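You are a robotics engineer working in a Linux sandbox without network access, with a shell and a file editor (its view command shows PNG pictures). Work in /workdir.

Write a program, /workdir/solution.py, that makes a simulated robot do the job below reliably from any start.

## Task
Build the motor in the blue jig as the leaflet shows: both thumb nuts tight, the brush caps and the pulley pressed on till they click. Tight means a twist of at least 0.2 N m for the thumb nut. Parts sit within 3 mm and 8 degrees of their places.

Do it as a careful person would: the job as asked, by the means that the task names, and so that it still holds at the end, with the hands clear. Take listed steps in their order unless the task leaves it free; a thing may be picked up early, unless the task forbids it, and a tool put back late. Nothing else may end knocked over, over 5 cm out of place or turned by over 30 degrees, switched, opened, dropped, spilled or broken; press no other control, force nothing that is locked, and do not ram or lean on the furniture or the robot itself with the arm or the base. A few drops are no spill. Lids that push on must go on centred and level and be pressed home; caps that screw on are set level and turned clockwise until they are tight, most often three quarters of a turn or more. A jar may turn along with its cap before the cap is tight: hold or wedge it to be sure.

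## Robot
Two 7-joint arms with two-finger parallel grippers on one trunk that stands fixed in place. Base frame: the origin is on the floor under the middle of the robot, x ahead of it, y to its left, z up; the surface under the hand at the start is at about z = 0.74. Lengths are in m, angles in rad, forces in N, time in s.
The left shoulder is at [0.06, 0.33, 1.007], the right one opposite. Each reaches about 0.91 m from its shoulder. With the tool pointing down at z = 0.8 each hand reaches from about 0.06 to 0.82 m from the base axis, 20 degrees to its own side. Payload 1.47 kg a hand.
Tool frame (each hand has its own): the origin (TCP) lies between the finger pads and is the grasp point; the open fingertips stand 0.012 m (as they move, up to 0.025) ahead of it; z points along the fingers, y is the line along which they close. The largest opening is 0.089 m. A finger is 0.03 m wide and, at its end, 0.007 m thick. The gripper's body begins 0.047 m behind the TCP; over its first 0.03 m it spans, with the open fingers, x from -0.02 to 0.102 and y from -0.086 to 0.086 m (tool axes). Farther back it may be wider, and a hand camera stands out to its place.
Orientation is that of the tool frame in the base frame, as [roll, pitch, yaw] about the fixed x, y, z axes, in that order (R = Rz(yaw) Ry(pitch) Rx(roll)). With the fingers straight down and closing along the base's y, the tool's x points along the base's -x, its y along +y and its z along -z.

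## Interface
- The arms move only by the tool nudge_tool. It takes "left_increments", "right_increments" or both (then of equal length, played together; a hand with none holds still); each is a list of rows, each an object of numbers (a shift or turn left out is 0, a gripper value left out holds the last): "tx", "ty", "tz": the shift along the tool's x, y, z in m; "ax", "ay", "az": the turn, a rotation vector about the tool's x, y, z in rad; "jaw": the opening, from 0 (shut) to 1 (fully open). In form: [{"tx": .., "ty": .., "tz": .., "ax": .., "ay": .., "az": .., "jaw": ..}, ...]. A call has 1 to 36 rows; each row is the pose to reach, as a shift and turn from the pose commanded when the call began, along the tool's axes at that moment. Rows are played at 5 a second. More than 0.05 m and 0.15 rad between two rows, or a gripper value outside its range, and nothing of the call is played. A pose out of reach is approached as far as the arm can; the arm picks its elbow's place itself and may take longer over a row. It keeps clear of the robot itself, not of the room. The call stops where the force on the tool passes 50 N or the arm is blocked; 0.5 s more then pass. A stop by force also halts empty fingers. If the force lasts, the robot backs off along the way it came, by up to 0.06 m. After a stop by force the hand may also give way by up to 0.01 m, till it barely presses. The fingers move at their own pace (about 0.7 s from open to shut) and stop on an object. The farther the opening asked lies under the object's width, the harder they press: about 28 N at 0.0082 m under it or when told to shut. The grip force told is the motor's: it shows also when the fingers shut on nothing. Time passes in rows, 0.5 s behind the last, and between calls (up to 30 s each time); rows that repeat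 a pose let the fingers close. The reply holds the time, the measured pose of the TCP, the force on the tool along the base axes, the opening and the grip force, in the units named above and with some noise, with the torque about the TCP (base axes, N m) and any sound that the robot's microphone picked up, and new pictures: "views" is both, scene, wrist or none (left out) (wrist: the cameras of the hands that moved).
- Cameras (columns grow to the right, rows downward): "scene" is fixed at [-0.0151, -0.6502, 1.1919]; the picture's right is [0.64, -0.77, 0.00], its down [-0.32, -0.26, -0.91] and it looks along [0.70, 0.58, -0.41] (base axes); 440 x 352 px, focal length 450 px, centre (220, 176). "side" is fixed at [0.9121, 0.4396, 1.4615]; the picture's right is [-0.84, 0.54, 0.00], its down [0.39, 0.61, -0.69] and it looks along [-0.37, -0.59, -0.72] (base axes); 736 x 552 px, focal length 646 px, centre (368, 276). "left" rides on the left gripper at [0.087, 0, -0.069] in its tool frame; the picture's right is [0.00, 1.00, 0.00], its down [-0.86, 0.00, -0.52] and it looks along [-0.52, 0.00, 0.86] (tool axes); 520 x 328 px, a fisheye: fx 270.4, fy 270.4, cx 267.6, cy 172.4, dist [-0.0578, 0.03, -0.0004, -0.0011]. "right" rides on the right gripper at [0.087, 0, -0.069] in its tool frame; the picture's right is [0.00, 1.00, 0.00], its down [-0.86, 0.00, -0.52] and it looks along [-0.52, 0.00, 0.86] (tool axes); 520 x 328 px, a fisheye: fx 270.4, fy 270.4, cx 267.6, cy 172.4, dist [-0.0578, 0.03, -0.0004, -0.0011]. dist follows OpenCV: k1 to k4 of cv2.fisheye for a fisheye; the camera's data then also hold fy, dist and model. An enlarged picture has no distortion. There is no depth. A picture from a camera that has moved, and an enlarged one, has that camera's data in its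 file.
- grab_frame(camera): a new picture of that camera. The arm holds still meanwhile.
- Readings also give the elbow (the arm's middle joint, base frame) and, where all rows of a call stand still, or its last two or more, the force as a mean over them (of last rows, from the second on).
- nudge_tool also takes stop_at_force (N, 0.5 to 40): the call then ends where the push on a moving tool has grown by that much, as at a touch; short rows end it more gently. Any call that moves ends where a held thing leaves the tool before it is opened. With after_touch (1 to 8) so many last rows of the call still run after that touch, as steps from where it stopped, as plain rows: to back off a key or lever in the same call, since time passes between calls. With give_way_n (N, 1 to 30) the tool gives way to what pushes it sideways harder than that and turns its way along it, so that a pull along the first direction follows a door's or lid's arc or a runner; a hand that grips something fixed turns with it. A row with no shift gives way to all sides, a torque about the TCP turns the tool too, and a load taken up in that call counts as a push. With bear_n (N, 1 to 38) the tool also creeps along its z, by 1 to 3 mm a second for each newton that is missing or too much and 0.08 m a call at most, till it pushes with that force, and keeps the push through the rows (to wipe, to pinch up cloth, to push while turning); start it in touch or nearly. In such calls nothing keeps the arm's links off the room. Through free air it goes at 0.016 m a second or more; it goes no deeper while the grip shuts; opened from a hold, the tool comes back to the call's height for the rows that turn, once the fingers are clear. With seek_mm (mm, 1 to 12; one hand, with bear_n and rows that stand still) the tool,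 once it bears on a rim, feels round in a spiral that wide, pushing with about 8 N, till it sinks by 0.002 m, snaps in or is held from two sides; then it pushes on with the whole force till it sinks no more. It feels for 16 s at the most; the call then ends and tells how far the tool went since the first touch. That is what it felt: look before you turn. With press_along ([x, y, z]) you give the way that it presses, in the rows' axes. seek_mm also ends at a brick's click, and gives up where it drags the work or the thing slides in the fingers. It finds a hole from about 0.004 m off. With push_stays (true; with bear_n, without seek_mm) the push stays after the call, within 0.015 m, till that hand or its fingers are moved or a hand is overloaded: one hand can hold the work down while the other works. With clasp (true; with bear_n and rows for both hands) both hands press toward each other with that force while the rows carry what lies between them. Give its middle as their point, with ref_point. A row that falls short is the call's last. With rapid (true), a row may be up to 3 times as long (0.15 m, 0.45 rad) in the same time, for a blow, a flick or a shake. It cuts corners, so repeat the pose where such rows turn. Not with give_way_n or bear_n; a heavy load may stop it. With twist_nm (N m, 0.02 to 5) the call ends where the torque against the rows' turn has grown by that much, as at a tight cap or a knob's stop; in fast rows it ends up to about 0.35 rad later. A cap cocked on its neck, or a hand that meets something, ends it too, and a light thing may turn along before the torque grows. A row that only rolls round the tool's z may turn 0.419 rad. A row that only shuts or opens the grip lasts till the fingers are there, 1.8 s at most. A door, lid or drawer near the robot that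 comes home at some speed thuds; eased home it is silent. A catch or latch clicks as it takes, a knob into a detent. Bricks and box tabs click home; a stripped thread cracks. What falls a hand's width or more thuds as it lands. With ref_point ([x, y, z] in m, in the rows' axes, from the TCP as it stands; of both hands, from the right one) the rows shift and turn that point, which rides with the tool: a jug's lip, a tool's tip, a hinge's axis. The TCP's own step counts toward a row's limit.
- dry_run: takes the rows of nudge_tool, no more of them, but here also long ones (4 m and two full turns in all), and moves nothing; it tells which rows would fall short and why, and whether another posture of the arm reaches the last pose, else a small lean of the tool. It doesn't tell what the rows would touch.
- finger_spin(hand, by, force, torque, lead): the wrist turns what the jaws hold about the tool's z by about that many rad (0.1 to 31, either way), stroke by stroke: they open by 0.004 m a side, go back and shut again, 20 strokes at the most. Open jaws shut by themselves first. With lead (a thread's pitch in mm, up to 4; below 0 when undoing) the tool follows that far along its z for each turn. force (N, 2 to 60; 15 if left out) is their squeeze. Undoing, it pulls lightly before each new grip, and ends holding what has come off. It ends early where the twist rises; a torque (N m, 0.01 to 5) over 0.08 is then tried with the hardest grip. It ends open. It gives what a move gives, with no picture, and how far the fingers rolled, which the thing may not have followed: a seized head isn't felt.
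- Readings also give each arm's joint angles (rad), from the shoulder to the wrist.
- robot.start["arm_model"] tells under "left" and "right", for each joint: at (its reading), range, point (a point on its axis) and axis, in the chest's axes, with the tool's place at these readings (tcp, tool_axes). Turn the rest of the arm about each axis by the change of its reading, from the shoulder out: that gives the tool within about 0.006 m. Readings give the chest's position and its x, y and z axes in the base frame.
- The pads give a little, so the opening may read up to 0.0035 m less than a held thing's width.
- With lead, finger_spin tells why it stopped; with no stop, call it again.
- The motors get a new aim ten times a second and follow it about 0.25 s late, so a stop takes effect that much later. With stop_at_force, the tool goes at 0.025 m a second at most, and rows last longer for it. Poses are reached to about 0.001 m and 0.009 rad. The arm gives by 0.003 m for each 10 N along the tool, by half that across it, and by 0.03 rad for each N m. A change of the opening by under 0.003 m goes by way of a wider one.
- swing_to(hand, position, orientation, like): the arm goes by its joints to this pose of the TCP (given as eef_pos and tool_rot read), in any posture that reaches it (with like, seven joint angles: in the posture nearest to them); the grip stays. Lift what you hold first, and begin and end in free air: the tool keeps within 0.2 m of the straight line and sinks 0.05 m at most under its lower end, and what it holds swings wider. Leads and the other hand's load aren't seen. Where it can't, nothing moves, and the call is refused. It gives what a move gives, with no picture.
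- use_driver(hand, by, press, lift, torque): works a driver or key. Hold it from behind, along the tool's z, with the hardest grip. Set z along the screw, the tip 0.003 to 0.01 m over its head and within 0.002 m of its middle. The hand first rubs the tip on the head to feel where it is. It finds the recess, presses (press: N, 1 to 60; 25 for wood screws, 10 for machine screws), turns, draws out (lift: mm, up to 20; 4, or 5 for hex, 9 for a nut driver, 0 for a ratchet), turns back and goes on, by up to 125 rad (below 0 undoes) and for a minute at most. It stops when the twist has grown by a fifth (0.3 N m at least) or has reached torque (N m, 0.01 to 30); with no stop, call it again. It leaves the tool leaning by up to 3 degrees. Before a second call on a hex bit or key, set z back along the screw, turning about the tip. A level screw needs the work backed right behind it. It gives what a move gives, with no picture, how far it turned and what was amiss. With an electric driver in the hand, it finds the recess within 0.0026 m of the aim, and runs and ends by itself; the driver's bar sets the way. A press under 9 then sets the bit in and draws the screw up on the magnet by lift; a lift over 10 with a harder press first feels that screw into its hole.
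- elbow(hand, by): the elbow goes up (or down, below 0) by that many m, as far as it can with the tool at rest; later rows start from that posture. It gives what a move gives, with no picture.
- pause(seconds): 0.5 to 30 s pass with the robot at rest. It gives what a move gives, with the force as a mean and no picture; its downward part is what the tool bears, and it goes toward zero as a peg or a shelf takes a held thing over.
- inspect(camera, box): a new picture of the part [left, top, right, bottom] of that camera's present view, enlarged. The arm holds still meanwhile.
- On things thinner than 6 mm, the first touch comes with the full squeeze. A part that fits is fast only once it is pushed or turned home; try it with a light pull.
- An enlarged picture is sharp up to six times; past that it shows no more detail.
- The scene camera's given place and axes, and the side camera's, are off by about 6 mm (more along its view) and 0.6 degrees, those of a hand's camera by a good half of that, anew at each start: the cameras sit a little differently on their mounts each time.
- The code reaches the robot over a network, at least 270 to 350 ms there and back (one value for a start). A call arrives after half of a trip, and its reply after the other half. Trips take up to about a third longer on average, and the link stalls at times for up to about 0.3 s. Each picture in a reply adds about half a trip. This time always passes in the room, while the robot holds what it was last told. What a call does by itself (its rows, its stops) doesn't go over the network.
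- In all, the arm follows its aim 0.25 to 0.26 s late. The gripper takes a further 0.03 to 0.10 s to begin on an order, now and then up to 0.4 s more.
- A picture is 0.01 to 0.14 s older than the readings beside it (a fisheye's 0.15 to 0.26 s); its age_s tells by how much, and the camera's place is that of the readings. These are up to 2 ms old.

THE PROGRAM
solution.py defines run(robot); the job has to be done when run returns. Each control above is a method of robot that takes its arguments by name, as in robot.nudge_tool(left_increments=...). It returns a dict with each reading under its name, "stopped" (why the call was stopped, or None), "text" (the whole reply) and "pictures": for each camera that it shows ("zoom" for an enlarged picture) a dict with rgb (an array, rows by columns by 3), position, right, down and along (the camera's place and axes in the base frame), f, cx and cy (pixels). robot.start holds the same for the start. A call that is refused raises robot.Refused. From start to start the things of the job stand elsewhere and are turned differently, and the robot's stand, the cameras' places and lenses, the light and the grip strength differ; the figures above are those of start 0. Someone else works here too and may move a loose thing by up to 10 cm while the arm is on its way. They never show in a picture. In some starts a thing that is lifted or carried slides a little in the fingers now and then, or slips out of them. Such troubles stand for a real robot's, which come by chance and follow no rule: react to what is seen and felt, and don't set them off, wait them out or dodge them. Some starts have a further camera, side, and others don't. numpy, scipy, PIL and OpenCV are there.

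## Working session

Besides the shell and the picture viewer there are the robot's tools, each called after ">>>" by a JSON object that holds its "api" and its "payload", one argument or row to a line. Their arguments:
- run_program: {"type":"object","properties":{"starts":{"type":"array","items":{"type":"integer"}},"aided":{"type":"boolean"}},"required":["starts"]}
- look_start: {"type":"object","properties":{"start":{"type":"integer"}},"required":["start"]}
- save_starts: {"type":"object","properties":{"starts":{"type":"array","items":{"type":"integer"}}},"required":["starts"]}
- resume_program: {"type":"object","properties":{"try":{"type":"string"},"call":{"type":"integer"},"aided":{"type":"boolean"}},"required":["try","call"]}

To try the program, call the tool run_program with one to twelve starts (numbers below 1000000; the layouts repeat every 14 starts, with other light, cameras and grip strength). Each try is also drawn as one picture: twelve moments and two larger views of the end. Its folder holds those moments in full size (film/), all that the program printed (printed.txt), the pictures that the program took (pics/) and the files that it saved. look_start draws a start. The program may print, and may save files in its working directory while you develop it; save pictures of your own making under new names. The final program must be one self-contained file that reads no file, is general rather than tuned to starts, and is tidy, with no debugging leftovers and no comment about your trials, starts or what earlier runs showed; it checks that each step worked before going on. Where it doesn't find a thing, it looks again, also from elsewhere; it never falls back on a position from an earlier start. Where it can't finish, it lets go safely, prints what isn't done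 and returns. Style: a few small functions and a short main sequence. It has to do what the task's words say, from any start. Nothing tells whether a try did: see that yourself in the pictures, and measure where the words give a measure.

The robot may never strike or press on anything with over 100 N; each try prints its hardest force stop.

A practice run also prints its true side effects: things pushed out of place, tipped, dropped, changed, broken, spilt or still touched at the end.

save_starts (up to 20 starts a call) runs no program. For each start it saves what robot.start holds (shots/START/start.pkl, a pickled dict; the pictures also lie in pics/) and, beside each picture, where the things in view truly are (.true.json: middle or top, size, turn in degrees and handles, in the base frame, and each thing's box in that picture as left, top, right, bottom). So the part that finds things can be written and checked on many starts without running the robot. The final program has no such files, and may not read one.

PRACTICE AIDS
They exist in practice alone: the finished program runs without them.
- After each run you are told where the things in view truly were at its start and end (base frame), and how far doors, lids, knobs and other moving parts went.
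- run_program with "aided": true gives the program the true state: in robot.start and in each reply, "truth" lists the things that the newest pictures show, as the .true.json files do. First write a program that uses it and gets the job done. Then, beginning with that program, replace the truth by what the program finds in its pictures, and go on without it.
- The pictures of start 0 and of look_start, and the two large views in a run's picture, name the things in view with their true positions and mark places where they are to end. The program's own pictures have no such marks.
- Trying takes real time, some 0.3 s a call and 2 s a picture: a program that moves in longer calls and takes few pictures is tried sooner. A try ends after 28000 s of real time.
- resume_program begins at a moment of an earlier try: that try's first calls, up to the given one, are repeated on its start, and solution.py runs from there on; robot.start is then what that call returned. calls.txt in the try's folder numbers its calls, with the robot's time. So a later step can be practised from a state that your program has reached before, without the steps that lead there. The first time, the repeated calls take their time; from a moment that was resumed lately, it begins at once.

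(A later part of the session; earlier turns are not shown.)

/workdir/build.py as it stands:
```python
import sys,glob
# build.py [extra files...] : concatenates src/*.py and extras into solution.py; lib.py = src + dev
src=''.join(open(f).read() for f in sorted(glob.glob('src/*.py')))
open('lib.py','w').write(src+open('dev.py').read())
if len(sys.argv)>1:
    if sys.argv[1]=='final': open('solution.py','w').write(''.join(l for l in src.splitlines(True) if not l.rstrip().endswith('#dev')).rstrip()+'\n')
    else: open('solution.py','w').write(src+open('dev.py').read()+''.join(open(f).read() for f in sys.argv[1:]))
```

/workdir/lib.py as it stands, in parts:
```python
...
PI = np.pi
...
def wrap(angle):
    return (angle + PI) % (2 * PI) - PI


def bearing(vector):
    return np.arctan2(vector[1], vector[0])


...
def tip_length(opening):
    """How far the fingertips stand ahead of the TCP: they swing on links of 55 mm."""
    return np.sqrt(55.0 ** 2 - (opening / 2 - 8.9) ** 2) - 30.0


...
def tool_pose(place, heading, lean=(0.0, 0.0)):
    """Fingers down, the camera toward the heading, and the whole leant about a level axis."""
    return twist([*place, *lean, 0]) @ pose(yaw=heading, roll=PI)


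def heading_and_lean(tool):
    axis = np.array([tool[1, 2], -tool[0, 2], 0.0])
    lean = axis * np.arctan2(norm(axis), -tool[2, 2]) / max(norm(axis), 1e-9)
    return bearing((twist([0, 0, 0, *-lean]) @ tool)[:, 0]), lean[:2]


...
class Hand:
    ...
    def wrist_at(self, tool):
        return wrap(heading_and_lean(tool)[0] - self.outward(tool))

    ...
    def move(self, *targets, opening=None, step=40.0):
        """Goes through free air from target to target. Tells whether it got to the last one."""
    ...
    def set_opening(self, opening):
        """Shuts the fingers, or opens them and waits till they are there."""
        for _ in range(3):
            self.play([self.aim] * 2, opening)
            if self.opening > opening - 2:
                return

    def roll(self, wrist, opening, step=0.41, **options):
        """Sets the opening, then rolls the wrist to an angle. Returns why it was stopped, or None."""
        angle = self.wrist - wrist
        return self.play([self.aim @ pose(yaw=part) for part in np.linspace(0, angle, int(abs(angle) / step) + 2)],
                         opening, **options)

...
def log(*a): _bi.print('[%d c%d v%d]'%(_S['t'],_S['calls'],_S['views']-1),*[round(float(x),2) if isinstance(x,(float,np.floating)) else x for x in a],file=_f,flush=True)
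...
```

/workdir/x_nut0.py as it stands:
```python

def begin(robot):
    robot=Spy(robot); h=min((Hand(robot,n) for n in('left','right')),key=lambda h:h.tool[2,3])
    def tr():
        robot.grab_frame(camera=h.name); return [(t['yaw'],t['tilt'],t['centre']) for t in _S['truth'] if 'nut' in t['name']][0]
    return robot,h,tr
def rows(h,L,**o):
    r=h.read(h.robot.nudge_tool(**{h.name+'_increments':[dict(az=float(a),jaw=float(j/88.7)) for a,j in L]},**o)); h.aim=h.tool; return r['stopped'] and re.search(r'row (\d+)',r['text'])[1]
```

```bash
cd /workdir && cat src/d_hand.py src/h_work.py
```

```text
# ---------------------------------------------------------------- hands

FULL_OPENING, PAD_GIVE = 88.7, 3.6
ARM_LENGTH = 644.0
WRIST_RANGE = 2.95
WRIST_BALL = np.vstack([circle(50, -25), circle(35, -42), circle(15, -52)])
ROW_KEYS = ("tx", "ty", "tz", "ax", "ay", "az")


def tip_length(opening):
    """How far the fingertips stand ahead of the TCP: they swing on links of 55 mm."""
    return np.sqrt(55.0 ** 2 - (opening / 2 - 8.9) ** 2) - 30.0


def finger_boxes(opening):
    """The fingers as rows of (middle x, middle y, half x, half y, back z, front z) in the tool frame."""
    half, tip = opening / 2, tip_length(opening)
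    return [box for side in (-1, 1) for box in (
        (0, side * (half + 3.5), 15, 3.5, tip - 70, tip),
        (0, side * (half + 10), 9, 3.5, tip - 70, tip - 9),
        (0, side * (half + 15), 15, 8, tip - 70, tip - 36),
        (0, side * (half + 30), 9, 9, tip - 80, tip - 48),
        (0, side * (half + 44), 9, 9, tip - 100, tip - 62))]


def tool_pose(place, heading, lean=(0.0, 0.0)):
    """Fingers down, the camera toward the heading, and the whole leant about a level axis."""
    return twist([*place, *lean, 0]) @ pose(yaw=heading, roll=PI)


def heading_and_lean(tool):
    axis = np.array([tool[1, 2], -tool[0, 2], 0.0])
    lean = axis * np.arctan2(norm(axis), -tool[2, 2]) / max(norm(axis), 1e-9)
    return bearing((twist([0, 0, 0, *-lean]) @ tool)[:, 0]), lean[:2]


def backed_off(tool, height):
    """The pose, raised by a height in the plane of the pads."""
    up = np.array([0.0, 0.0, 1.0]) - tool[2, 1] * tool[:3, 1]
    return pose(*height * up / up[2]) @ tool


class Hand:
    """One arm with its gripper and its camera."""

    def __init__(self, robot, name):
        self.robot, self.name = robot, name
        self.side = 1 if name == "left" else -1
        self.load, self.origin = None, None     # what it holds, in the tool frame, and where that came from
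        self.clicked, self.mishaps = False, []
        start = self.read(robot.start)
        self.aim = self.tool
        self.shoulder = 1000 * (np.array(start["chest position"]) + start["arm_model"][name]["point"][0])
        picture = start["pictures"].get(name) or robot.grab_frame(camera=name)["pictures"][name]
        self.given_mount = self.mount = inv(self.tool) @ camera_pose(picture)
        self.first_view = View(picture, self.tool @ self.mount, self.tool, self.opening)

    def read(self, reply):
        roll, pitch, yaw = reply[self.name + "_tool_rot"]
        self.tool = pose(*1000 * np.array(reply[self.name + "_eef_pos"]), yaw, pitch, roll)
        self.opening = 1000 * reply[self.name + "_gripper_width"]
        self.force = np.array(reply[self.name + "_wrist_force"])
        self.torque, self.squeeze = np.array(reply[self.name + "_torque"]), reply.get(self.name + "_grip_force")  #dev
        self.joints = np.array(reply[self.name + "_joint angles"])
        self.wrist = self.side * self.joints[6]
        self.clicked |= bool(re.search("heard:.*(snap|click)", reply["text"]))
        return reply

    def outward(self, tool):
        return bearing(tool[:3, 3] - self.shoulder)

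    def stretch(self, tool):
        """How far from the shoulder the wrist must at least be for this pose."""
        x, y, z = (self.shoulder - tool[:3, 3]) @ tool[:3, :3]
        return np.hypot(np.hypot(x, y) - 76.0, z + 247.0)

    def wrist_at(self, tool):
        return wrap(heading_and_lean(tool)[0] - self.outward(tool))

    def wrist_points(self, tool):
        """Points on the underside of the wrist, which stands behind the gripper and toward the shoulder."""
        inward = twist([0, 0, 0, *heading_and_lean(tool)[1], 0]) @ twist([0, 0, 0, 0, 0, self.outward(tool) + PI])
        return carry(tool, [0, 0, -247]) + 76 * inward[:3, 0] + WRIST_BALL

    def reaches(self, tool):
        off_trunk = carry(tool, [0, 0, -247])[0] > 200
        return off_trunk and self.stretch(tool) < ARM_LENGTH - 4 and abs(self.wrist_at(tool)) < WRIST_RANGE

    def upright_at(self, point, wrist=None):
        """Fingers down at a point, with the wrist at an angle or about as it is."""
        wrist = np.clip(self.wrist, -2.6, 2.6) if wrist is None else wrist
        return tool_pose(point, bearing(point - self.shoulder) + wrist)

    def drawn_in(self, tool):
        """The pose, shifted toward the shoulder as far as the arm's length asks for."""
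        out = self.outward(tool)
        for _ in range(100):
            if self.stretch(tool) < ARM_LENGTH:
                break
            tool = pose(-4 * np.cos(out), -4 * np.sin(out)) @ tool
        return tool

    def play(self, poses, opening=None, **options):
        """Runs the poses as the rows of one call. Returns why it was stopped, or None."""
        steps = np.array([untwist(inv(self.aim) @ target) for target in poses]) / [1000, 1000, 1000, 1, 1, 1]
        steps[:, 5] = np.unwrap(steps[:, 5])
        jaw = {} if opening is None else {"jaw": float(np.clip(opening / FULL_OPENING, 0, 1))}
        rows = [dict(zip(ROW_KEYS, step), **jaw) for step in steps.round(7).tolist()]
        reply = self.read(self.robot.nudge_tool(**{self.name + "_increments": rows}, **options))
        astray = not (self.is_at(poses[-1], 12) or self.presses)
        if reply["stopped"] or "bear_n" in options or "out of reach" in reply["text"] or astray:
            self.aim = self.tool
        else:
            # The hand lands a little off at random, so one reading tells only part of where it is aimed.
            self.aim = poses[-1] @ twist(untwist(inv(poses[-1]) @ self.tool) * 0.35 * (not self.presses))
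        if self.load and (self.opening < self.load.kind.thinnest - PAD_GIVE or "left the tool" in reply["text"]):
            name, self.load = self.load.kind.name, None
            self.play([raised(self.aim, 2)] * 2, self.opening + 6)
            raise Trouble(f"the {name} slipped out of the fingers")
        return reply["stopped"]

    @property
    def presses(self):
        return norm(self.force) > 7

    def is_at(self, tool, within=5.0):
        miss = untwist(inv(tool) @ self.tool)
        return max(norm(miss[:3]), 150 * norm(miss[3:])) < within

    def way(self, targets, step):
        """Poses along straight lines through the targets, turning the way round that the wrist allows."""
        heading, lean = heading_and_lean(self.aim)
        unwound = self.outward(self.aim) + self.wrist
        states = [np.r_[self.aim[:3, 3], unwound + wrap(heading - unwound), lean]]
        for target in targets:
            heading, lean = heading_and_lean(target)
            turn = wrap(heading - states[-1][3])
            if abs(turn) > 0.1 and abs(states[-1][3] + turn - self.outward(target)) > 3.2:
                turn = self.outward(target) + self.wrist_at(target) - states[-1][3]
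            end = np.r_[target[:3, 3], states[-1][3] + turn, lean]
            count = max(norm((end - states[-1])[:3]) / step, norm((end - states[-1])[3:]) / 0.12)
            if count > 0.02 or target is targets[-1]:
                states += [*np.linspace(states[-1], end, int(count) + 2)[1:], end]
        return [self.drawn_in(tool_pose(state[:3], state[3], state[4:])) for state in states[1:]]

    def move(self, *targets, opening=None, step=40.0):
        """Goes through free air from target to target. Tells whether it got to the last one."""
        poses = self.way(targets, step)
        poses.append(poses[-1])
        while poses:
            turns = np.cumsum([norm(untwist(inv(a) @ b)[3:]) for a, b in zip([self.aim] + poses, poses[:36])])
            count = int(np.sum(turns < 3.0))
            end = poses[count - 1]
            if stopped := self.play(poses[:count], opening):
                raise Trouble(f"the {self.name} hand was {stopped}")
            if not self.is_at(end): log('  miss', short(inv(end) @ self.tool), self.force)  #dev
            if self.is_at(end, 20) and not (self.is_at(end) or self.presses):
                self.play([end] * 2)
            if not self.is_at(end):
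                return False
            poses = poses[count:]
        return True

    def fly(self, *targets, opening=None):
        """Moves high over the table; where the arm ends up cramped, it swings into an easy posture and comes again."""
        if self.move(*targets, opening=opening) and max(abs(self.joints[[0, 2]])) < 2.75:
            return
        log('  cramped', self.joints)  #dev
        easy = self.upright_at(self.shoulder + [480, -70 * self.side, 60])
        self.move(raised(self.aim, easy[2, 3] - self.aim[2, 3]), easy)
        self.read(self.robot.swing_to(
            hand=self.name, position=(easy[:3, 3] / 1000).tolist(), orientation=[PI, 0.0, bearing(easy[:, 0])],
            like=[-self.side * self.outward(easy), 0.5, 0, 1.8, 0, 1, self.side * self.wrist_at(easy)]))
        self.aim = self.tool
        if not self.move(*(targets[1:] or targets), opening=opening):
            raise Trouble(f"the {self.name} arm fell short")

    def set_opening(self, opening):
        """Shuts the fingers, or opens them and waits till they are there."""
        for _ in range(3):
            self.play([self.aim] * 2, opening)
            if self.opening > opening - 2:
                return

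    def roll(self, wrist, opening, step=0.41, **options):
        """Sets the opening, then rolls the wrist to an angle. Returns why it was stopped, or None."""
        angle = self.wrist - wrist
        return self.play([self.aim @ pose(yaw=part) for part in np.linspace(0, angle, int(abs(angle) / step) + 2)],
                         opening, **options)

    def look(self, point=None, radius=0.0):
        """A picture of the hand's camera: all of it, or enlarged round a point."""
        if point is None:
            picture = self.robot.grab_frame(camera=self.name)["pictures"][self.name]
        else:
            local = carry(inv(self.tool @ self.mount), point)
            lens = self.first_view
            half = np.clip(lens.focal * radius / norm(local), 43, lens.size[1] / 2 - 1)
            middle = np.clip(lens.pixels(local[None])[0], half, lens.size - half)
            box = [int(value) for value in (*(middle - half), *(middle + half))]
            picture = self.robot.inspect(camera=self.name, box=box)["pictures"]["zoom"]
        tool = camera_pose(picture) @ inv(self.given_mount)
        tool[:3, 3] = self.tool[:3, 3]
        return View(picture, tool @ self.mount, tool, self.opening)


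# ---------------------------------------------------------------- the work

TIGHT, AMPLY_TIGHT = 0.205, 0.24
GRIP_PRESS, TIP_PRESS = 20.0, 38.0


def plan_stopover(bench, things, seat, *without):
    """A plan that takes one of the things to where it can be gripped for the seat.

    A toppled one is stood up, or else laid so that it can be stood up next.
    """
    kind, relief, targets = seat.kind, bench.relief(*without), [[seat]]
    for attitude in [None] + kind.toppled:
        onward = [(plan.cost, stop) for stop in bench.stopovers(kind, attitude) for goals in targets
                  if things and (plan := plan_move(bench.hands, relief, Thing(kind, stop.place), goals))]
        for leeway in (1.5, 6):
            stops = [stop for cost, stop in onward if cost < min(hit[0] for hit in onward) + leeway]
            if plan := bench.plan(things, stops, *without):
                return plan
        targets.append(stops)
        things = [thing for thing in things if not thing.upright]
    return None


def plan_clearing(bench):
    """A plan for a thing that stands on the jig, or so near it that the growing motor would hinder taking it."""
    order = [seat.kind for seat in LEAFLET]
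    for thing in bench.loose:
        if thing.kind in order[1:] and apart(thing.place, bench.motor) < 130:
            stage, stops = order.index(thing.kind), bench.stopovers(thing.kind)
            then = [Thing(seat.kind, bench.motor @ seat.place) for seat in LEAFLET[:stage]]
            then += [other for other in bench.things(thing) if other.kind in order[stage:] + [JIG, SOCKET]]
            late = plan_move(bench.hands, Relief(bench.corner, bench.ground, then), thing, stops)
            if covers(bench.jig, thing.middle) or not late or late.cost > 7:
                early = bench.plan([thing], stops)
                if early and (covers(bench.jig, thing.middle) or not late or early.cost < late.cost - 3):
                    return early
    return None


def plan_making_room(bench, things, seat):
    """A plan for the neighbour that must go, along with those nearer still, before one of the things can be taken."""
    def distance(other):
        return min(norm((other.middle - thing.middle)[:2]) for thing in things) - other.kind.size

    near = sorted((other for other in bench.loose if other.kind not in (seat.kind, SOCKET) and distance(other) < 80),
                  key=distance)
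    for count in range(1, len(near) + 1):
        if bench.plan(things, [seat], *near[:count]) or plan_stopover(bench, things, seat, *near[:count]):
            for other in reversed(near[:count]):
                if plan := bench.plan([other], bench.stopovers(other.kind)):
                    return plan
    return None


def next_move(bench, seat):
    """What to move for this seat: the part itself, there or to a stopover, or first a thing that is in the way."""
    if not any(thing.kind is seat.kind for thing in bench.loose):
        bench.find_parts([seat.kind])
    things = [thing for thing in bench.loose if thing.kind is seat.kind]
    things = [thing for thing in things if covers(bench.jig, thing.middle)] or things
    if plan := (not bench.built and plan_clearing(bench)) or bench.plan(things, [seat]) or plan_stopover(bench, things, seat):
        return plan
    return plan_making_room(bench, things, seat) if things else None


def pick(bench, plan):
    """Takes the thing after a close look, and measures how it lies in the fingers."""
    hand, thing, kind = plan.hand, plan.thing, plan.thing.kind
    thing.place, tool, hand.origin = plan.start, plan.start @ plan.grip, None
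    fingertips = carry(tool, gripper_points(plan.width, plan.width))[:, 2].min()
    above = thing.highest + 8 - fingertips
    bench.travel(hand, backed_off(tool, above), plan.width + PICK_GAP)
    bench.loose.remove(thing)
    view = hand.look(thing.middle, kind.size + 8)
    place, support = fit([view], *thing, ON_TABLE, (5, 1.2, 0.5), bench.around(thing))
    log('  sight', support, short(inv(plan.start) @ place))  #dev
    if support < 0.5:
        raise Trouble(f"the {kind.name} is not where it was")
    thing.place, tool = place, place @ plan.grip
    blocked = hand.play(hand.way([backed_off(tool, above - 4), tool], 5), stop_at_force=5)
    log('  at', short(inv(tool) @ hand.tool))  #dev
    if not blocked and hand.is_at(tool):
        hand.set_opening(0)
    if abs(hand.opening - plan.width + 0.5) > 3:
        hand.set_opening(plan.width + PICK_GAP)
        raise Trouble(f"the fingers did not get the {kind.name}")
    view = hand.look(thing.middle, kind.size + 4)
    place, support = fit([view], *thing, ON_TABLE, (2, 0.6), bench.around(thing))
    hand.load, hand.origin = Thing(kind, inv(view.tool) @ place), Seat(kind, place)
    log('  held', hand.opening, support, short(plan.grip @ hand.load.place))  #dev
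    hand.move(raised(hand.aim, 20), step=8)


def check_load(hand):
    """Follows a slide or a swivel of the load in the fingers."""
    kind, held = hand.load
    view = hand.look(carry(hand.tool @ held, kind.middle), kind.size + 8)
    before, (x, y, z, tcp) = view.tool @ held, view.tool[:3].T
    slides = np.array([[*x, 0, 0, 0], [*z, 0, 0, 0], [0, 0, 0, *y]])
    swivels = np.array([*slides[:2], [*np.cross(z, carry(before, kind.middle) - tcp) / kind.size, *z]])

    def followed(guess, ways, spans):
        return fit([view], kind, fit([view], kind, guess, ways, spans)[0], np.eye(6), (0.5,))

    place, support = fit([view], kind, before, ON_TABLE, (1.2, 0.5))
    slid, better = best_of(followed(before, slides, (2, 0.7)), followed(before, slides, (10, 3, 1)))
    log('  load', support, short(inv(before) @ place), 'slid', better, short(inv(before) @ slid))  #dev
    if max(support, better) < 0.75:
        far, still_better = best_of(followed(raised(before, -kind.height / 6), slides, (8, 2.5, 0.8)),
                                    followed(before, swivels, (kind.size / 3, 4, 1.5)), followed(before, ON_TABLE, (8, 2)))
        log('  wide', still_better, short(inv(before) @ far))  #dev
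        slid, better = best_of((slid, better), (far, still_better - 0.07))
    if better > support + 0.1 or apart(place, before) > 0.7:
        place, support = slid, better
    if support < 0.4:
        raise Trouble(f"the {kind.name} is not seen well in the fingers")
    hand.load.place = inv(view.tool) @ place


def take_aim(bench, hand, seat):
    """Hovers beside the seat and looks at the load and the guide. Returns how far off the guide stands."""
    tool = seat.place @ inv(hand.load.place)
    aside = pose(yaw=heading_and_lean(tool)[0])[:3, 0] * (seat.kind.radius + 15 if seat.guide else 0)
    bench.travel(hand, bench.aloft(hand, pose(*-aside) @ tool))
    check_load(hand)
    if not seat.guide:
        return np.zeros(2)
    expected = raised(seat.place, seat.entry)
    view = hand.look(expected[:3, 3], seat.guide.size + 4)
    screens = [Thing(SCREENS[kind], place) for kind, place in bench.things() if kind in SCREENS]
    screens.append(Thing(seat.kind, view.tool @ hand.load.place))
    place, support = best_of(*(fit([view], seat.guide, expected, SHIFTS[:2], (span, 1, 0.5), screens) for span in (1.5, 3.5)))
    log('  guide', seat.guide.name, support, (place - expected)[:2, 3])  #dev
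    return (place - expected)[:2, 3] * (support > 0.6)


def lower(bench, hand, seat, offset):
    """Lowers the load to its seat, feeling for the way in where it is held up. Tells whether it got there."""
    tool = seat.place @ inv(hand.load.place)

    def at(height):
        # The shaft leans in its bush, and is drawn upright on the way down.
        share = np.interp(height / seat.entry, [0.4, 0.8], [0, 1]) if seat.guide is SHAFT_TIP else 1.0
        return pose(*share * offset, height) @ tool

    if not hand.move(bench.aloft(hand, at(seat.entry)), at(seat.entry + 5), step=30):
        return False
    for may_seek in (True, True, False):
        heights = [hand.aim[2, 3] - tool[2, 3] - 1.5]
        while heights[-1] > seat.short - 2:
            wary = heights[-1] > seat.entry - 3 or heights[-1] < seat.short + 7
            heights.append(heights[-1] - 1.5 - (0 if wary else seat.entry / 32))
        hand.play([at(height) for height in heights[-36:]], stop_at_force=6)
        left = hand.tool[2, 3] - tool[2, 3]
        log('  down', left, (hand.tool - at(left))[:2, 3], hand.force)  #dev
        if left < seat.short + 1.5 or not seat.entry:
            return True
        if may_seek:
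            hand.play([hand.aim] * 3, bear_n=12, seek_mm=3, press_along=(-hand.aim[2, :3]).tolist())
            log('  seek', hand.tool[2, 3] - tool[2, 3], hand.force)  #dev
            beside_stud = seat.guide is STUD_TIP and apart(hand.tool, at(left)) > 4.5
            if beside_stud or hand.tool[2, 3] - tool[2, 3] > left - 1.5:
                return False
            hand.play([at(hand.tool[2, 3] - tool[2, 3])] * 2)
    return False


def press(hand, depth, force):
    """Pushes down by a depth and by what the arm gives under the force, then eases off."""
    start = hand.tool[2, 3]  #dev
    hand.play([raised(hand.aim, -way) for way in np.arange(1.5, depth + 0.3 * force + 2, 1.5)], stop_at_force=force)
    log('  pressed', hand.tool[2, 3] - start + depth, hand.force, hand.clicked)  #dev
    hand.play([raised(hand.aim, hand.tool[2, 3] - hand.aim[2, 3])])


def let_go(hand):
    """Opens the fingers and lifts them clear of the part."""
    (kind, held), hand.load = hand.load, None
    clear = Thing(kind, hand.tool @ held).highest + 8 - carry(hand.tool, cloud(hand))[:, 2].min()
    hand.set_opening(hand.opening + RELEASE_GAP + 1)
    hand.play(hand.way([raised(hand.aim, clear)], 10))


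def set_down(bench, hand, seat):
    """Brings the load to the seat and lets go of it; what must click is pressed till it does."""
    if not any(lower(bench, hand, seat, take_aim(bench, hand, seat)) for _ in range(3)):
        raise Trouble(f"the {seat.kind.name} does not go in")
    if seat.snaps and not hand.clicked:
        press(hand, (hand.tool @ hand.load.place - seat.place)[2, 3], GRIP_PRESS)
    let_go(hand)
    if seat.snaps and not hand.clicked:
        hand.set_opening(0)
        press(hand, carry(hand.tool, cloud(hand))[:, 2].min() - seat.place[2, 3] - seat.kind.height, TIP_PRESS)


def set_aside(bench, hand):
    """Puts the load down where there is room, else where it came from."""
    kind, held = hand.load
    seats = look_alikes(bench.stopovers(kind)) + [hand.origin]
    seat = best_stance(hand, bench.relief(), seats[::-1], inv(held), round(hand.opening), RELEASE_GAP)[1]
    set_down(bench, hand, seat)


def screw_tight(bench, nut):
    """Runs the nut down its stud, stroke by stroke with the hardest grip. Tells whether the twist showed it tight."""
    width = NUT.holds[0].width
    point = carry(nut, [0, 0, tip_length(width) - 3])
    hand = bench.hand_for(point)
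    bench.travel(hand, hand.upright_at(point), width + PICK_GAP)
    turned = 0.0
    # Fingers that slip before they have twist to spare settle for the twist that is asked.
    for twist_nm in [AMPLY_TIGHT] * 11 + [TIGHT] * 12:
        hand.roll(WRIST_RANGE, width + 7)
        stopped = hand.roll(-WRIST_RANGE, 0, twist_nm=twist_nm)
        turned += WRIST_RANGE - hand.wrist
        if turned > 34 or stopped: log('  stroke', twist_nm, turned, hand.squeeze, hand.torque[2], hand.force, hand.tool[:3, 3] - point)  #dev
        if tight := bool(stopped) and turned > 9 * PI:
            break
    hand.set_opening(width + PICK_GAP)
    bench.view_motor(bench.built)
    return tight


def recover(bench, plan, seat):
    """After a move has failed: empties the hand, and looks where things are now.

    Returns the part's pose if it turns out to sit at the seat.
    """
    hand, kind, part = plan.hand, plan.thing.kind, seat.filled(bench.motor)
    if hand.load or not hand.origin:
        hand.mishaps.append((plan.goal.place if hand.load else plan.start) @ plan.grip)
    if hand.load:
        set_aside(bench, hand)
    point, found = hand.tool[:3, 3], None
    if plan.goal.in_motor and hand.origin and apart(hand.tool, part.place) < 100:
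        found = bench.seen_at(kind, part.place, bench.motor @ raised(seat.place, seat.short))
    found = found or bench.find_lost(kind, point, plan.thing.middle, part.middle)
    if found and found.matches(part, 3, 0.1) and (hand.clicked or not seat.snaps):
        bench.view_motor(bench.built + [seat])
        return found.place
    bench.add(found)
    return None


def bring_part(bench, seat):
    """Moves things till a part is seen to sit at this seat of the motor. Returns its pose."""
    unfinished, searches = None, 0
    for _ in range(12):
        try:
            if unfinished and (place := recover(bench, unfinished, seat)) is not None:
                return place
            unfinished = plan = next_move(bench, replace(seat, place=bench.motor @ seat.place))
            if not plan:
                if (searches := searches + 1) > 1:
                    break
                bench.loose = [thing for thing in bench.loose if thing.kind is not seat.kind]
                raise Trouble(f"no {seat.kind.name} was found that a hand can bring to its place")
            log('STEP', plan.thing.kind.name, plan.hand.name, plan.cost, 'grip', short(plan.grip)[[0, 2, 4, 5]], 'from', short(plan.start).round(), 'to', short(plan.goal.place).round(), 'real', round(_tm.time() - _T0))  #dev
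            pick(bench, plan)
            set_down(bench, plan.hand, plan.goal)
            if plan.goal.in_motor:
                return bench.check_seat(seat)
            unfinished, thing = None, Thing(plan.thing.kind, plan.goal.place)
            bench.add(thing if thing.upright and plan.goal.short < 2 else bench.find_lost(thing.kind, thing.middle))
        except Trouble as trouble:
            print(f"Looking again, as {trouble}.")
            log('TROUBLE', trouble)  #dev
    raise Trouble(f"the {seat.kind.name} did not get to its place")


def fit_part(bench, seat):
    """One step of the leaflet. Returns what is amiss with the fitted part, if anything."""
    for hand in bench.hands:
        hand.clicked = False
    place = bring_part(bench, seat)
    bench.built.append(seat)
    if seat.snaps and not any(hand.clicked for hand in bench.hands):
        return [f"a {seat.kind.name} has not clicked"]
    if seat.kind is NUT and not screw_tight(bench, place):
        return ["a thumb nut has not come tight"]
    return []


def clear_hands(bench):
    if bench.hand:
        if bench.hand.load:
            set_aside(bench, bench.hand)
        bench.park(bench.hand)


def run(robot):
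    robot = Spy(robot)  #dev
    bench, amiss = Bench(robot), []
    try:
        bench.find_jig()
        bench.find_parts(PARTS)
        for seat in LEAFLET:
            keep(bench)  #dev
            amiss += fit_part(bench, seat)
    except (Trouble, robot.Refused) as trouble:
        amiss += [str(trouble), "still to be fitted: " + ", ".join(seat.kind.name for seat in LEAFLET[len(bench.built):])]
    except Exception: log(_tb.format_exc()); amiss.append('CRASH')  #dev
    try:
        clear_hands(bench)
    except (Trouble, robot.Refused) as trouble:
        amiss.append(f"the hands are not clear, as {trouble}")
    print(f"Not done: {'; '.join(amiss)}." if amiss else "The motor is built.")
    log('real', _tm.time() - _T0)  #dev
```

```bash
cd /workdir && cat src/b_parts.py && cat dev.py
```

```text
# ---------------------------------------------------------------- the parts

@dataclass(frozen=True)
class Hold:
    """A way to hold a part: across a width, between two heights, at a place along its x, the camera toward a yaw."""
    width: float
    low: float
    high: float
    x: float = 0.0
    yaw: float = 0.0


@dataclass(eq=False)
class Kind:
    """The shape and look of a kind of part, and how it is gripped."""
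    name: str
    solids: list
    marks: list                 # further edges that show from above, such as bores
    tone: tuple = ()            # its colour, as View.tones measures it
    patch: tuple = ()           # inner radius, outer radius and height of a ring that has this colour
    holds: tuple = ()
    turns: int = 24             # how many turns about its z look alike; 24 stands for a round part
    count: int = 1
    reversible: bool = False    # whether it is the same upside down
    under: tuple = ()           # further edges that show from below
    rests: tuple = ((90, 0),)   # how it may lie after a fall: its tilt, and its turn about its own z, in degrees

    def __post_init__(self):
        self.corners = np.vstack([solid.corners for solid in self.solids])
        self.height = self.corners[:, 2].max()
        self.middle = np.array([0.0, 0.0, self.height / 2])
        self.radius = norm(self.corners[:, :2], axis=1).max()
        self.size = norm(self.corners - self.middle, axis=1).max()
        self.thinnest = min(np.ptp(solid.corners[:, :2], axis=0).min() for solid in self.solids)
        volumes = [ConvexHull(solid.corners).volume for solid in self.solids]
        self.area = 1.3 * sum(volumes) ** (2 / 3)
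        self.centre = np.r_[0, 0, np.average([solid.corners[[0, -1], 2].mean() for solid in self.solids], 0, volumes)]
        self.toppled = [pose(pitch=tilt) @ pose(yaw=turn) for tilt, turn in np.radians(self.rests)]
        self.flip = pose(z=self.height, roll=PI)
        if self.reversible:
            self.under = [carry(self.flip, mark) for mark in self.marks]

    def resting(self, attitude):
        """The attitude, with the part's middle over the origin and its lowest point at z = 0."""
        lowest = min(0.0, carry(attitude, self.corners)[:, 2].min())
        return pose(*-carry(attitude, self.middle)[:2], -lowest) @ attitude


@dataclass(eq=False)
class Thing:
    kind: Kind
    place: np.ndarray

    def __iter__(self):
        return iter((self.kind, self.place))

    @property
    def middle(self):
        return carry(self.place, self.kind.middle)

    @property
    def lowest(self):
        return carry(self.place, self.kind.corners)[:, 2].min()

    @property
    def highest(self):
        return carry(self.place, self.kind.corners)[:, 2].max()

    @property
    def upright(self):
        return self.place[2, 2] > 0.9

    def matches(self, other, distance, angle):
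        """Whether it is the same kind of thing, within a distance and an angle of a pose that looks like the other's."""
        x, _, z = np.diag(inv(other.place) @ self.place)[:3]
        alike = min(abs(z) if self.kind.reversible else z, abs(x) if self.kind.turns == 2 else 1.0)
        return other.kind is self.kind and norm(other.middle - self.middle) < distance and alike > np.cos(angle)


STUD, BRUSH = 46.0, 40.5
BOTH = (-1, 1)
BLACK, WHITE, GREY = (-0.9, 0.14, -0.15), (0.43, 0.13, -0.1), (0.15, 0.14, -0.14)
RED, BLUE, NAVY, BROWN = (-0.3, 0.75, -0.03), (-0.1, -0.22, -0.44), (-0.2, -0.04, -0.38), (-0.66, 0.57, 0.12)
BRASS, BRONZE, COPPER, WOOD = (-0.43, 0.35, 0.78), (-0.45, 0.47, 0.38), (-0.7, 0.62, 0.42), (0.0, 0.37, 0.26)


def ring_kind(name, radius, bore, tone, count):
    return Kind(name, [rod(radius, 0, 8, 0.8)], [circle(bore, 7.2), circle(bore + 0.8, 8)],
                tone, (bore + 0.5, radius - 0.5, 7), [Hold(2 * radius, 1.7, 8)], count=count, reversible=True)


JIG = Kind("jig", [block(65, 42, 0, 10, 0.9)],
           [circle(3.9, 10, 57 * a, 34 * b) for a in BOTH for b in BOTH], NAVY, (0, 70, 7), turns=2)
SOCKET = Kind("socket", [rod(19, 5, 24, 1)], [circle(4.6, 23), circle(5.6, 24)], WOOD, (6, 18, 20))
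STUDDED_BELL = Kind(
    "studded end bell",
    [rod(29, 0.6, 17.4), Solid(*(np.vstack([circle(7.5, z, STUD)[np.r_[24:32, 0:9]], circle(7.5, z, -STUD)[8:25]])
                                 for z in (0.5, 9.7)))]
    + [lathe((3, 10), (3, 118.5), (1.8, 120), x=STUD * side) for side in BOTH],
    [circle(25.5, 17.7), circle(11.7, 17), circle(8.5, 17)], BLACK, (13, 28, 14),
    [Hold(6, low, low + 32, STUD * side, PI / 2) for low in (88, 24) for side in BOTH], turns=2,
    rests=((104, 90), (92, 68), (92, 112)))
TOP_BELL = Kind(
    "top end bell",
    [rod(29, 0, 39, 0.6), rod(12, 38, 49, 1)] + [solid for side in BOTH for solid in (
        rod(8, 31, 39, x=STUD * side), block(6.5, 7.5, 31, 39, x=34.5 * side),
        block(9.3, 11.3, 6, 21.7, y=BRUSH * side))],
    [circle(8.5, 48)] + [mark for side in BOTH for mark in (
        circle(4.1, 39, STUD * side), oblong(6.6, 8.6, 21.7, y=BRUSH * side))], BLACK, (13, 28, 36),
    [Hold(58, 24, 39), Hold(58, 2, 24, yaw=PI / 2)], turns=2,
    under=[circle(25.5, 0.6)], rests=((56, 28), (56, 152), (150, 90), (170, 0)))
BUSH = Kind("bronze bush", [rod(8, 0.5, 9), rod(11, 9, 18, 1)], [circle(4.4, 17), circle(5.6, 18)],
            BRONZE, (4, 10, 14), [Hold(22, 11.3, 18)], count=2,
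            under=[circle(4.4, 0.5)], rests=((90, 0), (73, 0), (180, 0)))
OIL_RING = ring_kind("oil ring", 17.5, 12.6, WHITE, 2)
COLLAR = ring_kind("thrust collar", 9, 4.5, RED, 1)
WASHER = ring_kind("thick washer", 9, 3.6, BLUE, 2)
FIELD_RING = Kind("field ring", [rod(29, 6, 46, 0.6), rod(24.5, 0, 52, 1.5)], [circle(18.7, 50.5), circle(20, 52)],
                  COPPER, (19, 24, 52), [Hold(58, 20, 46)], reversible=True)
ARMATURE = Kind(
    "armature",
    [rod(4, 0, 118, 1), lathe((10, 14), (15, 19), (15, 22)), lathe((16.5, 22), (17.2, 22.7), (17.2, 47.3), (16.5, 48)),
     lathe((15, 48), (15, 51), (10, 56)), rod(10, 55, 72, 0.8)], [],
    COPPER, (0, 10, 64), [Hold(20, 57.5, 72), Hold(34.5, 24, 46)])
SLEEVE = Kind("stud sleeve", [rod(6.5, 0, 79, 0.8)], [circle(3.6, 78.2), circle(4.4, 79)],
              BRASS, (0, 6, 64), [Hold(13, 55, 79)], count=2, reversible=True)
NUT = Kind("thumb nut", [lathe((7, 0), (8, 1), (8, 5)), rod(12.7, 5, 15)], [circle(3.35, 15)],
           BRASS, (4, 12, 14), [Hold(26, 6, 15)], count=2,
           under=[circle(3.35, 1)], rests=((90, 0), (45, 0), (180, 0)))
CARTRIDGE = Kind("brush cartridge", [block(8, 6, 0, 20, 0.8), block(8.1, 3.9, 2.5, 11.5)], [],
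                 BRASS, (0, 6, 14), [Hold(12, 12, 20), Hold(16, 12, 20, yaw=PI / 2)], turns=2, count=2,
                 rests=((90, 90), (90, 0), (180, 0)))
CAP = Kind("brush cap", [block(11.3, 9.3, 0, 14, 0.8)], [],
           BROWN, (0, 9, 7), [Hold(18.6, 2, 14), Hold(22.6, 2, 14, yaw=PI / 2)], turns=2, count=2,
           under=[oblong(8.5, 6.5, 0.5)], rests=((90, 90), (90, 0), (180, 0)))
PULLEY = Kind("pulley", [lathe((12, 0), (12, 3), (8, 7)), rod(8, 7, 9), lathe((8, 9), (12, 13), (12, 16))], [],
              GREY, (0, 11, 14), [Hold(24, 1.7, 16)], under=[circle(4.3, 0)], rests=((90, 0), (180, 0)))
PARTS = [STUDDED_BELL, TOP_BELL, FIELD_RING, SLEEVE, OIL_RING, NUT, BUSH, CARTRIDGE, CAP, COLLAR, WASHER, PULLEY,
         ARMATURE]

# The upper ends of what parts are slipped over or into, with the origin at the top.
STUD_TIP = Kind("stud", [lathe((3, -25), (3, -1.5), (1.8, 0))], [])
STUD_TIPS = Kind("studs", [lathe((3, 100), (3, 118.5), (1.8, 120), x=STUD * side) for side in BOTH], [], turns=2)
SHAFT_TIP = Kind("shaft", [rod(4, -20, 0, 1)], [])
BOX_TOP = Kind("brush box", [block(11.3, 9.3, -16, -0.3)], [oblong(8.6, 6.6, -0.3)])
CARTRIDGE_TOP = Kind("cartridge", [block(8, 6, -20, 0, 0.8)], [])
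SOCKET_TOP = Kind("socket", [rod(19, -19, 0, 1)], [circle(4.6, -1), circle(5.6, 0)])
# What may hide some of them.
SCREENS = {TOP_BELL: replace(TOP_BELL, solids=TOP_BELL.solids[:2]), BUSH: BUSH, WASHER: WASHER}


@dataclass(eq=False)
class Seat:
    """A place for a part, and the way down to it."""
    kind: Kind
    place: np.ndarray
    entry: float = 0.0      # how high over its place the part meets another one
    guide: Kind = None      # what it meets there
    short: float = 0.0      # the last bit of the way, over which it drops, is screwed or is pressed

    @property
    def in_motor(self):
        return self.entry > 0 and self.guide is not SOCKET_TOP

    @property
    def snaps(self):
        return self.in_motor and self.kind in (CAP, PULLEY)

    @property
    def most_lean(self):
        """How far the hand may lean here: in a leaning hand a part turns easily."""
        return 0.2 if self.snaps else 0.55 if self.in_motor and self.kind is not ARMATURE else 1.42

    @cached_property
    def release(self):
        """Where the part is when the fingers let go."""
        return raised(self.place, self.short) if self.short and not self.snaps else self.place

    def filled(self, motor):
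        """The part as it is once it has been put here; a nut then still has its thread to go."""
        return Thing(self.kind, motor @ (self.release if self.kind is NUT else self.place))


# The leaflet's steps, with the places in the frame of the motor.
LEAFLET = [
    Seat(STUDDED_BELL, pose(), 20),
    Seat(BUSH, pose(z=8), 10),
    Seat(OIL_RING, pose(z=10), 16, short=8),
    Seat(FIELD_RING, pose(z=12), 8),
    Seat(ARMATURE, pose(z=10), 38),
    Seat(COLLAR, pose(z=82), 46, SHAFT_TIP),
    *(Seat(SLEEVE, pose(STUD * side, 0, 10), 110, STUD_TIP) for side in BOTH),
    Seat(TOP_BELL, pose(z=58), 34),
    Seat(OIL_RING, pose(z=97), 10),
    Seat(BUSH, pose(z=97), 31, SHAFT_TIP),
    *(Seat(WASHER, pose(STUD * side, 0, 97), 23, STUD_TIP) for side in BOTH),
    *(Seat(NUT, pose(STUD * side, 0, 105), 15, STUD_TIP, short=6) for side in BOTH),
    *(Seat(CARTRIDGE, pose(0, BRUSH * side, 70, PI / 2), 10, BOX_TOP) for side in BOTH),
    *(Seat(CAP, pose(0, BRUSH * side, 80, PI / 2), 10, CARTRIDGE_TOP, short=8) for side in BOTH),
    Seat(PULLEY, pose(z=118), 10, SHAFT_TIP, short=1.5),
]


# ---- development hooks
import traceback as _tb, pickle as _pk, time as _tm, builtins as _bi, os as _os, warnings as _wa
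_wa.filterwarnings("ignore",message="Gimbal")
np.set_printoptions(precision=2,suppress=True,linewidth=170)
_LIVE=__name__=='<run_path>'
_f=open('out.txt','a') if _LIVE else None
_T0=_tm.time(); _S=dict(calls=0,t=0,views=0)
def log(*a): _bi.print('[%d c%d v%d]'%(_S['t'],_S['calls'],_S['views']-1),*[round(float(x),2) if isinstance(x,(float,np.floating)) else x for x in a],file=_f,flush=True)
def short(T): return np.r_[T[:3,3],np.degrees(Rotation.from_matrix(T[:3,:3]).as_euler('xyz'))].round(2)
if _LIVE:
    _vi=View.__init__
    def _vinit(s,picture,camera,tool=None,opening=0.0):
        _vi(s,picture,camera,tool,opening)
        q=dict(picture); q['rgb']=cv2.imencode('.jpg',np.ascontiguousarray(picture['rgb'][...,::-1]),[1,98,cv2.IMWRITE_JPEG_SAMPLING_FACTOR,cv2.IMWRITE_JPEG_SAMPLING_FACTOR_444])[1]
        with open('views.pkl','ab') as g: _pk.dump((q,camera,tool,opening),g)
        s.n=_S['views']; _S['views']+=1
    View.__init__=_vinit
class Spy:
    def __init__(s,r): s._r=r; s.start=r.start; s.Refused=r.Refused
    def __getattr__(s,n):
        f=getattr(s._r,n)
        def g(**k):
            try: r=f(**k)
            except s.Refused as e: log('REFUSED',n,str(e)); raise
            _S['calls']+=1; _S['t']=r.get('time',_S['t'])
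            ex=[l for l in r['text'].split('\n') if not l.startswith(('left_','right_','chest','time')) and 'joints allow' not in l and 'times; it has' not in l and 'stops so far' not in l]
            if (ex and n not in('grab_frame','inspect')) or r.get('stopped'): log('   >',n,ex,'STOPPED:'+str(r['stopped']) if r.get('stopped') else '')
            if r.get('truth'): _S['truth']=r['truth']
            return r
        return g
def keep(b):
    th=lambda L:[(t.kind.name,t.place) for t in L]
    _pk.dump(dict(mounts=[(h.mount,h.given_mount) for h in b.hands],jig=b.jig.place,motor=b.motor,built=len(b.built),seen=th(b.ever_seen),hand=b.hand.name,loose=th(b.loose),corner=b.corner,ground=cv2.imencode('.png',np.uint16(np.rint(10*(b.ground-b.table))))[1],gs=10),open('state%d.pkl'%_S['calls'],'wb'))
_keep0=keep
def keep(b,kind=None,point=None):
    _keep0(b)
    if kind is not None:
        f='state%d.pkl'%_S['calls']; S=_pk.load(open(f,'rb')); _os.remove(f); _pk.dump(dict(S,kind=kind.name,point=point,view=_S['views']),open('exam%d.pkl'%_S['calls'],'wb'))
def restore(b,S):
    K={k.name:k for k in PARTS+[SOCKET,JIG]}
    for h,(m,g) in zip(b.hands,S['mounts']): h.mount,h.given_mount=m,g
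    b.jig=Thing(JIG,S['jig']); b.table=S['jig'][2,3]; b.motor=S['motor']; b.built=LEAFLET[:S['built']]; b.corner=S['corner']
    b.loose=[Thing(K[n],p) for n,p in S['loose']]; b.ever_seen=[Thing(K[n],p) for n,p in S['seen']]; b.ground=np.float32(cv2.imdecode(S['ground'],-1))/S.get('gs',1)+np.float32(b.table)
    b.hand=[h for h in b.hands if h.name==S['hand']][0]
    class _C: pass
    b.chart=c=_C(); g=b.ground[::2,::2]; c.grid=b.corner+2*np.dstack(np.indices(g.shape)); c.rack=abs(g-b.table-6)<.2; c.leaflets=g>b.table+125; b.explain=lambda t:0
```

```bash
cd /workdir && cat > x_nut.py <<'EOF'
def run(robot):
    robot,h,tr=begin(robot)
    h.set_opening(34); c=h.tool[:3,3].copy()
    hd=min((PI/2,-PI/2),key=lambda a:abs(h.wrist_at(tool_pose(c,a))))
    h.roll(h.wrist_at(tool_pose(c,hd)),34); log(c,h.tool[:3,3],heading_and_lean(h.tool),tr(),[(t['name'],t['yaw'],t['centre']) for t in _S['truth'] if 'bell' in t['name'] or 'nut' in t['name']])
    bell=[t for t in _S['truth'] if 'bell' in t['name']][0]
    rad=bearing(c-1000*np.array(bell['centre']))
    hd=rad if abs(wrap(rad-hd))<1.6 else rad+PI
    log('hd',hd)
    for tip in(108,100,96,92,86,80):
        T=tool_pose((c[0],c[1],750+tip+tip_length(26)),hd+0.15); out=[]
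        for tw in(.17,.19,.21,.24,.28):
            h.set_opening(34); h.move(T,step=5); h.set_opening(0); w=h.opening; f=h.force
            st=rows(h,[(.06*k,0) for k in range(1,6)],twist_nm=tw); out.append((tw,st,round(w,1),round(h.torque[2],2)))
            if not st: break
        log(tip,*out,f,h.force,tr())
    h.set_opening(34)
EOF
python3 build.py x_nut0.py x_nut.py
```

```text
(no output)
```

>>> {"api": "resume_program", "payload": {
  "try": "022_start70",
  "call": 361,
  "aided": true
}}

```text
start 70: the program ran to its end; ended at 982 s after 56 calls; force stops 0; side effects: none; picture: runs/028_start70/film.png
truly, at the start (base frame, m): studded end bell middle [0.621, 0.004, 0.8], turned 106.0 degrees; bronze bush middle [0.52, 0.153, 0.749], turned 7.0 degrees; bronze bush middle [0.482, 0.066, 0.749], turned 126.0 degrees; oil ring middle [0.417, 0.17, 0.744], turned -154.0 degrees; oil ring middle [0.751, 0.118, 0.744], turned -72.0 degrees; field ring middle [0.665, 0.172, 0.766], turned -85.0 degrees; armature middle [0.877, 0.114, 0.799], turned -122.0 degrees; stud sleeve middle [0.699, 0.047, 0.785], turned -90.0 degrees; stud sleeve middle [0.699, -0.011, 0.785], turned -90.0 degrees; thrust collar middle [0.465, -0.168, 0.744], turned -73.0 degrees; top end bell middle [0.577, -0.287, 0.764], turned -77.0 degrees; thick washer middle [0.583, -0.42, 0.744], turned -113.0 degrees; brush cartridge middle [0.502, -0.191, 0.75], turned 106.0 degrees; thick washer middle [0.488, -0.072, 0.744], turned 15.0 degrees; brush cartridge middle [0.758, -0.275, 0.75], turned -170.0 degrees; thumb nut middle [0.714, -0.386, 0.747], turned 18.0 degrees
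truly, at the end (base frame, m): studded end bell middle [0.564, -0.144, 0.81], turned 89.0 degrees; bronze bush middle [0.565, -0.145, 0.856], turned -38.0 degrees; oil ring middle [0.565, -0.145, 0.851], turned -102.0 degrees; field ring middle [0.565, -0.144, 0.788], turned -147.0 degrees; armature middle [0.565, -0.144, 0.819], turned -106.0 degrees; stud sleeve middle [0.565, -0.098, 0.799], turned -15.0 degrees; stud sleeve middle [0.564, -0.191, 0.799], turned -76.0 degrees; top end bell middle [0.565, -0.145, 0.832], turned 89.0 degrees; thick washer middle [0.564, -0.191, 0.851], turned -86.0 degrees; brush cartridge middle [0.502, -0.191, 0.75], turned 106.0 degrees; thick washer middle [0.565, -0.098, 0.851], turned -92.0 degrees; brush cartridge middle [0.758, -0.275, 0.75], turned -170.0 degrees; thumb nut middle [0.565, -0.098, 0.862], turned 115.0 degrees; brush cap middle [0.391, -0.139, 0.747], turned -8.0 degrees; thumb nut middle [0.563, -0.19, 0.862], turned -79.0 degrees; brush cap middle [0.403, -0.35, 0.747], turned -137.0 degrees
```

```bash
cd /workdir && grep -v '   >' runs/028_start70/out.txt | cut -c1-500; grep '   >' runs/028_start70/out.txt | cut -c1-400 | head -5
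```

```text
[905 c5 v1] [565.5 -98.6 881.5] [564.6 -97.8 882.5] (np.float64(1.1620035926586516), array([-0., -0.])) (118.0, 0, [0.565, -0.099, 0.862]) [('studded end bell', 89.0, [0.564, -0.145, 0.81]), ('top end bell', 89.0, [0.565, -0.145, 0.832]), ('thumb nut', 118.0, [0.565, -0.099, 0.862]), ('thumb nut', -79.0, [0.563, -0.191, 0.862])]
[905 c5 v1] hd 1.54
[918 c14 v1] 108 (0.17, '3', 25.4, np.float64(-0.02)) (0.19, None, 25.2, np.float64(0.09)) [-1.7 -0.2  0.3] [-2.  -1.  -0.1] (117.0, 0, [0.565, -0.098, 0.863])
[932 c23 v1] 100 (0.17, '3', 25.2, np.float64(-0.04)) (0.19, None, 25.1, np.float64(0.08)) [-1.8 -0.8  0.3] [-0.4 -0.4  0. ] (117.0, 0, [0.565, -0.098, 0.862])
[945 c32 v1] 96 (0.17, '3', 25.0, np.float64(-0.1)) (0.19, None, 25.0, np.float64(0.12)) [-1.2 -0.1  0.6] [-1.2 -0.3  0. ] (116.0, 0, [0.565, -0.098, 0.862])
[958 c41 v1] 92 (0.17, '3', 25.3, np.float64(-0.08)) (0.19, None, 25.5, np.float64(0.08)) [-3.  -0.5  0.4] [-2.5 -0.3  0.1] (116.0, 0, [0.565, -0.098, 0.863])
[967 c46 v1] 86 (0.17, None, 24.9, np.float64(0.06)) [-0.2 -0.3  0.2] [-3.7  0.1  1.8] (115.0, 0, [0.565, -0.098, 0.862])
[980 c55 v1] 80 (0.17, '3', 24.6, np.float64(-0.07)) (0.19, None, 24.9, np.float64(0.08)) [-2.5  0.7  0.8] [-2.4  0.3 -0.1] (115.0, 0, [0.566, -0.098, 0.863])
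[912 c9 v1]    > nudge_tool ['stopped in row 3 (right hand): the torque grew by the amount asked; the commanded pose is now the measured one'] STOPPED:stopped in row 3 (right hand): the torque grew by the amount asked; the commanded pose is now the measured one
[925 c18 v1]    > nudge_tool ['stopped in row 3 (right hand): the torque grew by the amount asked; the commanded pose is now the measured one'] STOPPED:stopped in row 3 (right hand): the torque grew by the amount asked; the commanded pose is now the measured one
[938 c27 v1]    > nudge_tool ['stopped in row 3 (right hand): the torque grew by the amount asked; the commanded pose is now the measured one'] STOPPED:stopped in row 3 (right hand): the torque grew by the amount asked; the commanded pose is now the measured one
[951 c36 v1]    > nudge_tool ['stopped in row 3 (right hand): the torque grew by the amount asked; the commanded pose is now the measured one'] STOPPED:stopped in row 3 (right hand): the torque grew by the amount asked; the commanded pose is now the measured one
[973 c50 v1]    > nudge_tool ['stopped in row 3 (right hand): the torque grew by the amount asked; the commanded pose is now the measured one'] STOPPED:stopped in row 3 (right hand): the torque grew by the amount asked; the commanded pose is now the measured one
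```

```bash
cd /workdir; grep -rn "finger_spin" --include=*.txt runs | cut -c1-420 | head -20
```

```text
runs/015_start26/calls.txt:404:404 933.3 s finger_spin
runs/015_start26/calls.txt:407:407 959.3 s finger_spin
runs/010_start13/calls.txt:348:348 673.8 s finger_spin
runs/010_start13/calls.txt:349:349 733.5 s finger_spin
runs/010_start13/calls.txt:350:350 779.0 s finger_spin
runs/010_start13/calls.txt:351:351 808.0 s finger_spin
runs/010_start13/calls.txt:352:352 859.3 s finger_spin
runs/010_start13/calls.txt:373:373 953.8 s finger_spin
runs/010_start13/calls.txt:374:374 1013.3 s finger_spin
runs/010_start13/calls.txt:375:375 1079.2 s finger_spin
runs/010_start13/calls.txt:376:376 1138.9 s finger_spin
runs/010_start13/calls.txt:377:377 1189.0 s finger_spin
runs/010_start13/out.txt:243:[673 c348 v119]    > finger_spin ['fingers rolled: 19.024', 'strokes: 7'] 
runs/010_start13/out.txt:245:[733 c349 v119]    > finger_spin ['fingers rolled: 15.708', 'strokes: 6'] 
runs/010_start13/out.txt:247:[779 c350 v119]    > finger_spin ['fingers rolled: 5.986', 'strokes: 5', 'stopped: it turns too hard, or the strokes slip, at about 0.26 N m'] STOPPED:it turns too hard, or the strokes slip, at about 0.26 N m
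runs/010_start13/out.txt:249:[808 c351 v119]    > finger_spin ['fingers rolled: 3.822', 'strokes: 4', 'stopped: it turns too hard, or the strokes slip, at about 0.22 N m'] STOPPED:it turns too hard, or the strokes slip, at about 0.22 N m
runs/010_start13/out.txt:251:[859 c352 v119]    > finger_spin ['fingers rolled: 5.568', 'strokes: 7', 'stopped: it turns too hard, or the strokes slip, at about 0.27 N m'] STOPPED:it turns too hard, or the strokes slip, at about 0.27 N m
runs/010_start13/out.txt:266:[953 c373 v125]    > finger_spin ['fingers rolled: 19.024', 'strokes: 7'] 
runs/010_start13/out.txt:268:[1013 c374 v125]    > finger_spin ['fingers rolled: 15.708', 'strokes: 6'] 
runs/010_start13/out.txt:270:[1079 c375 v125]    > finger_spin ['fingers rolled: 15.708', 'strokes: 6'] 
```

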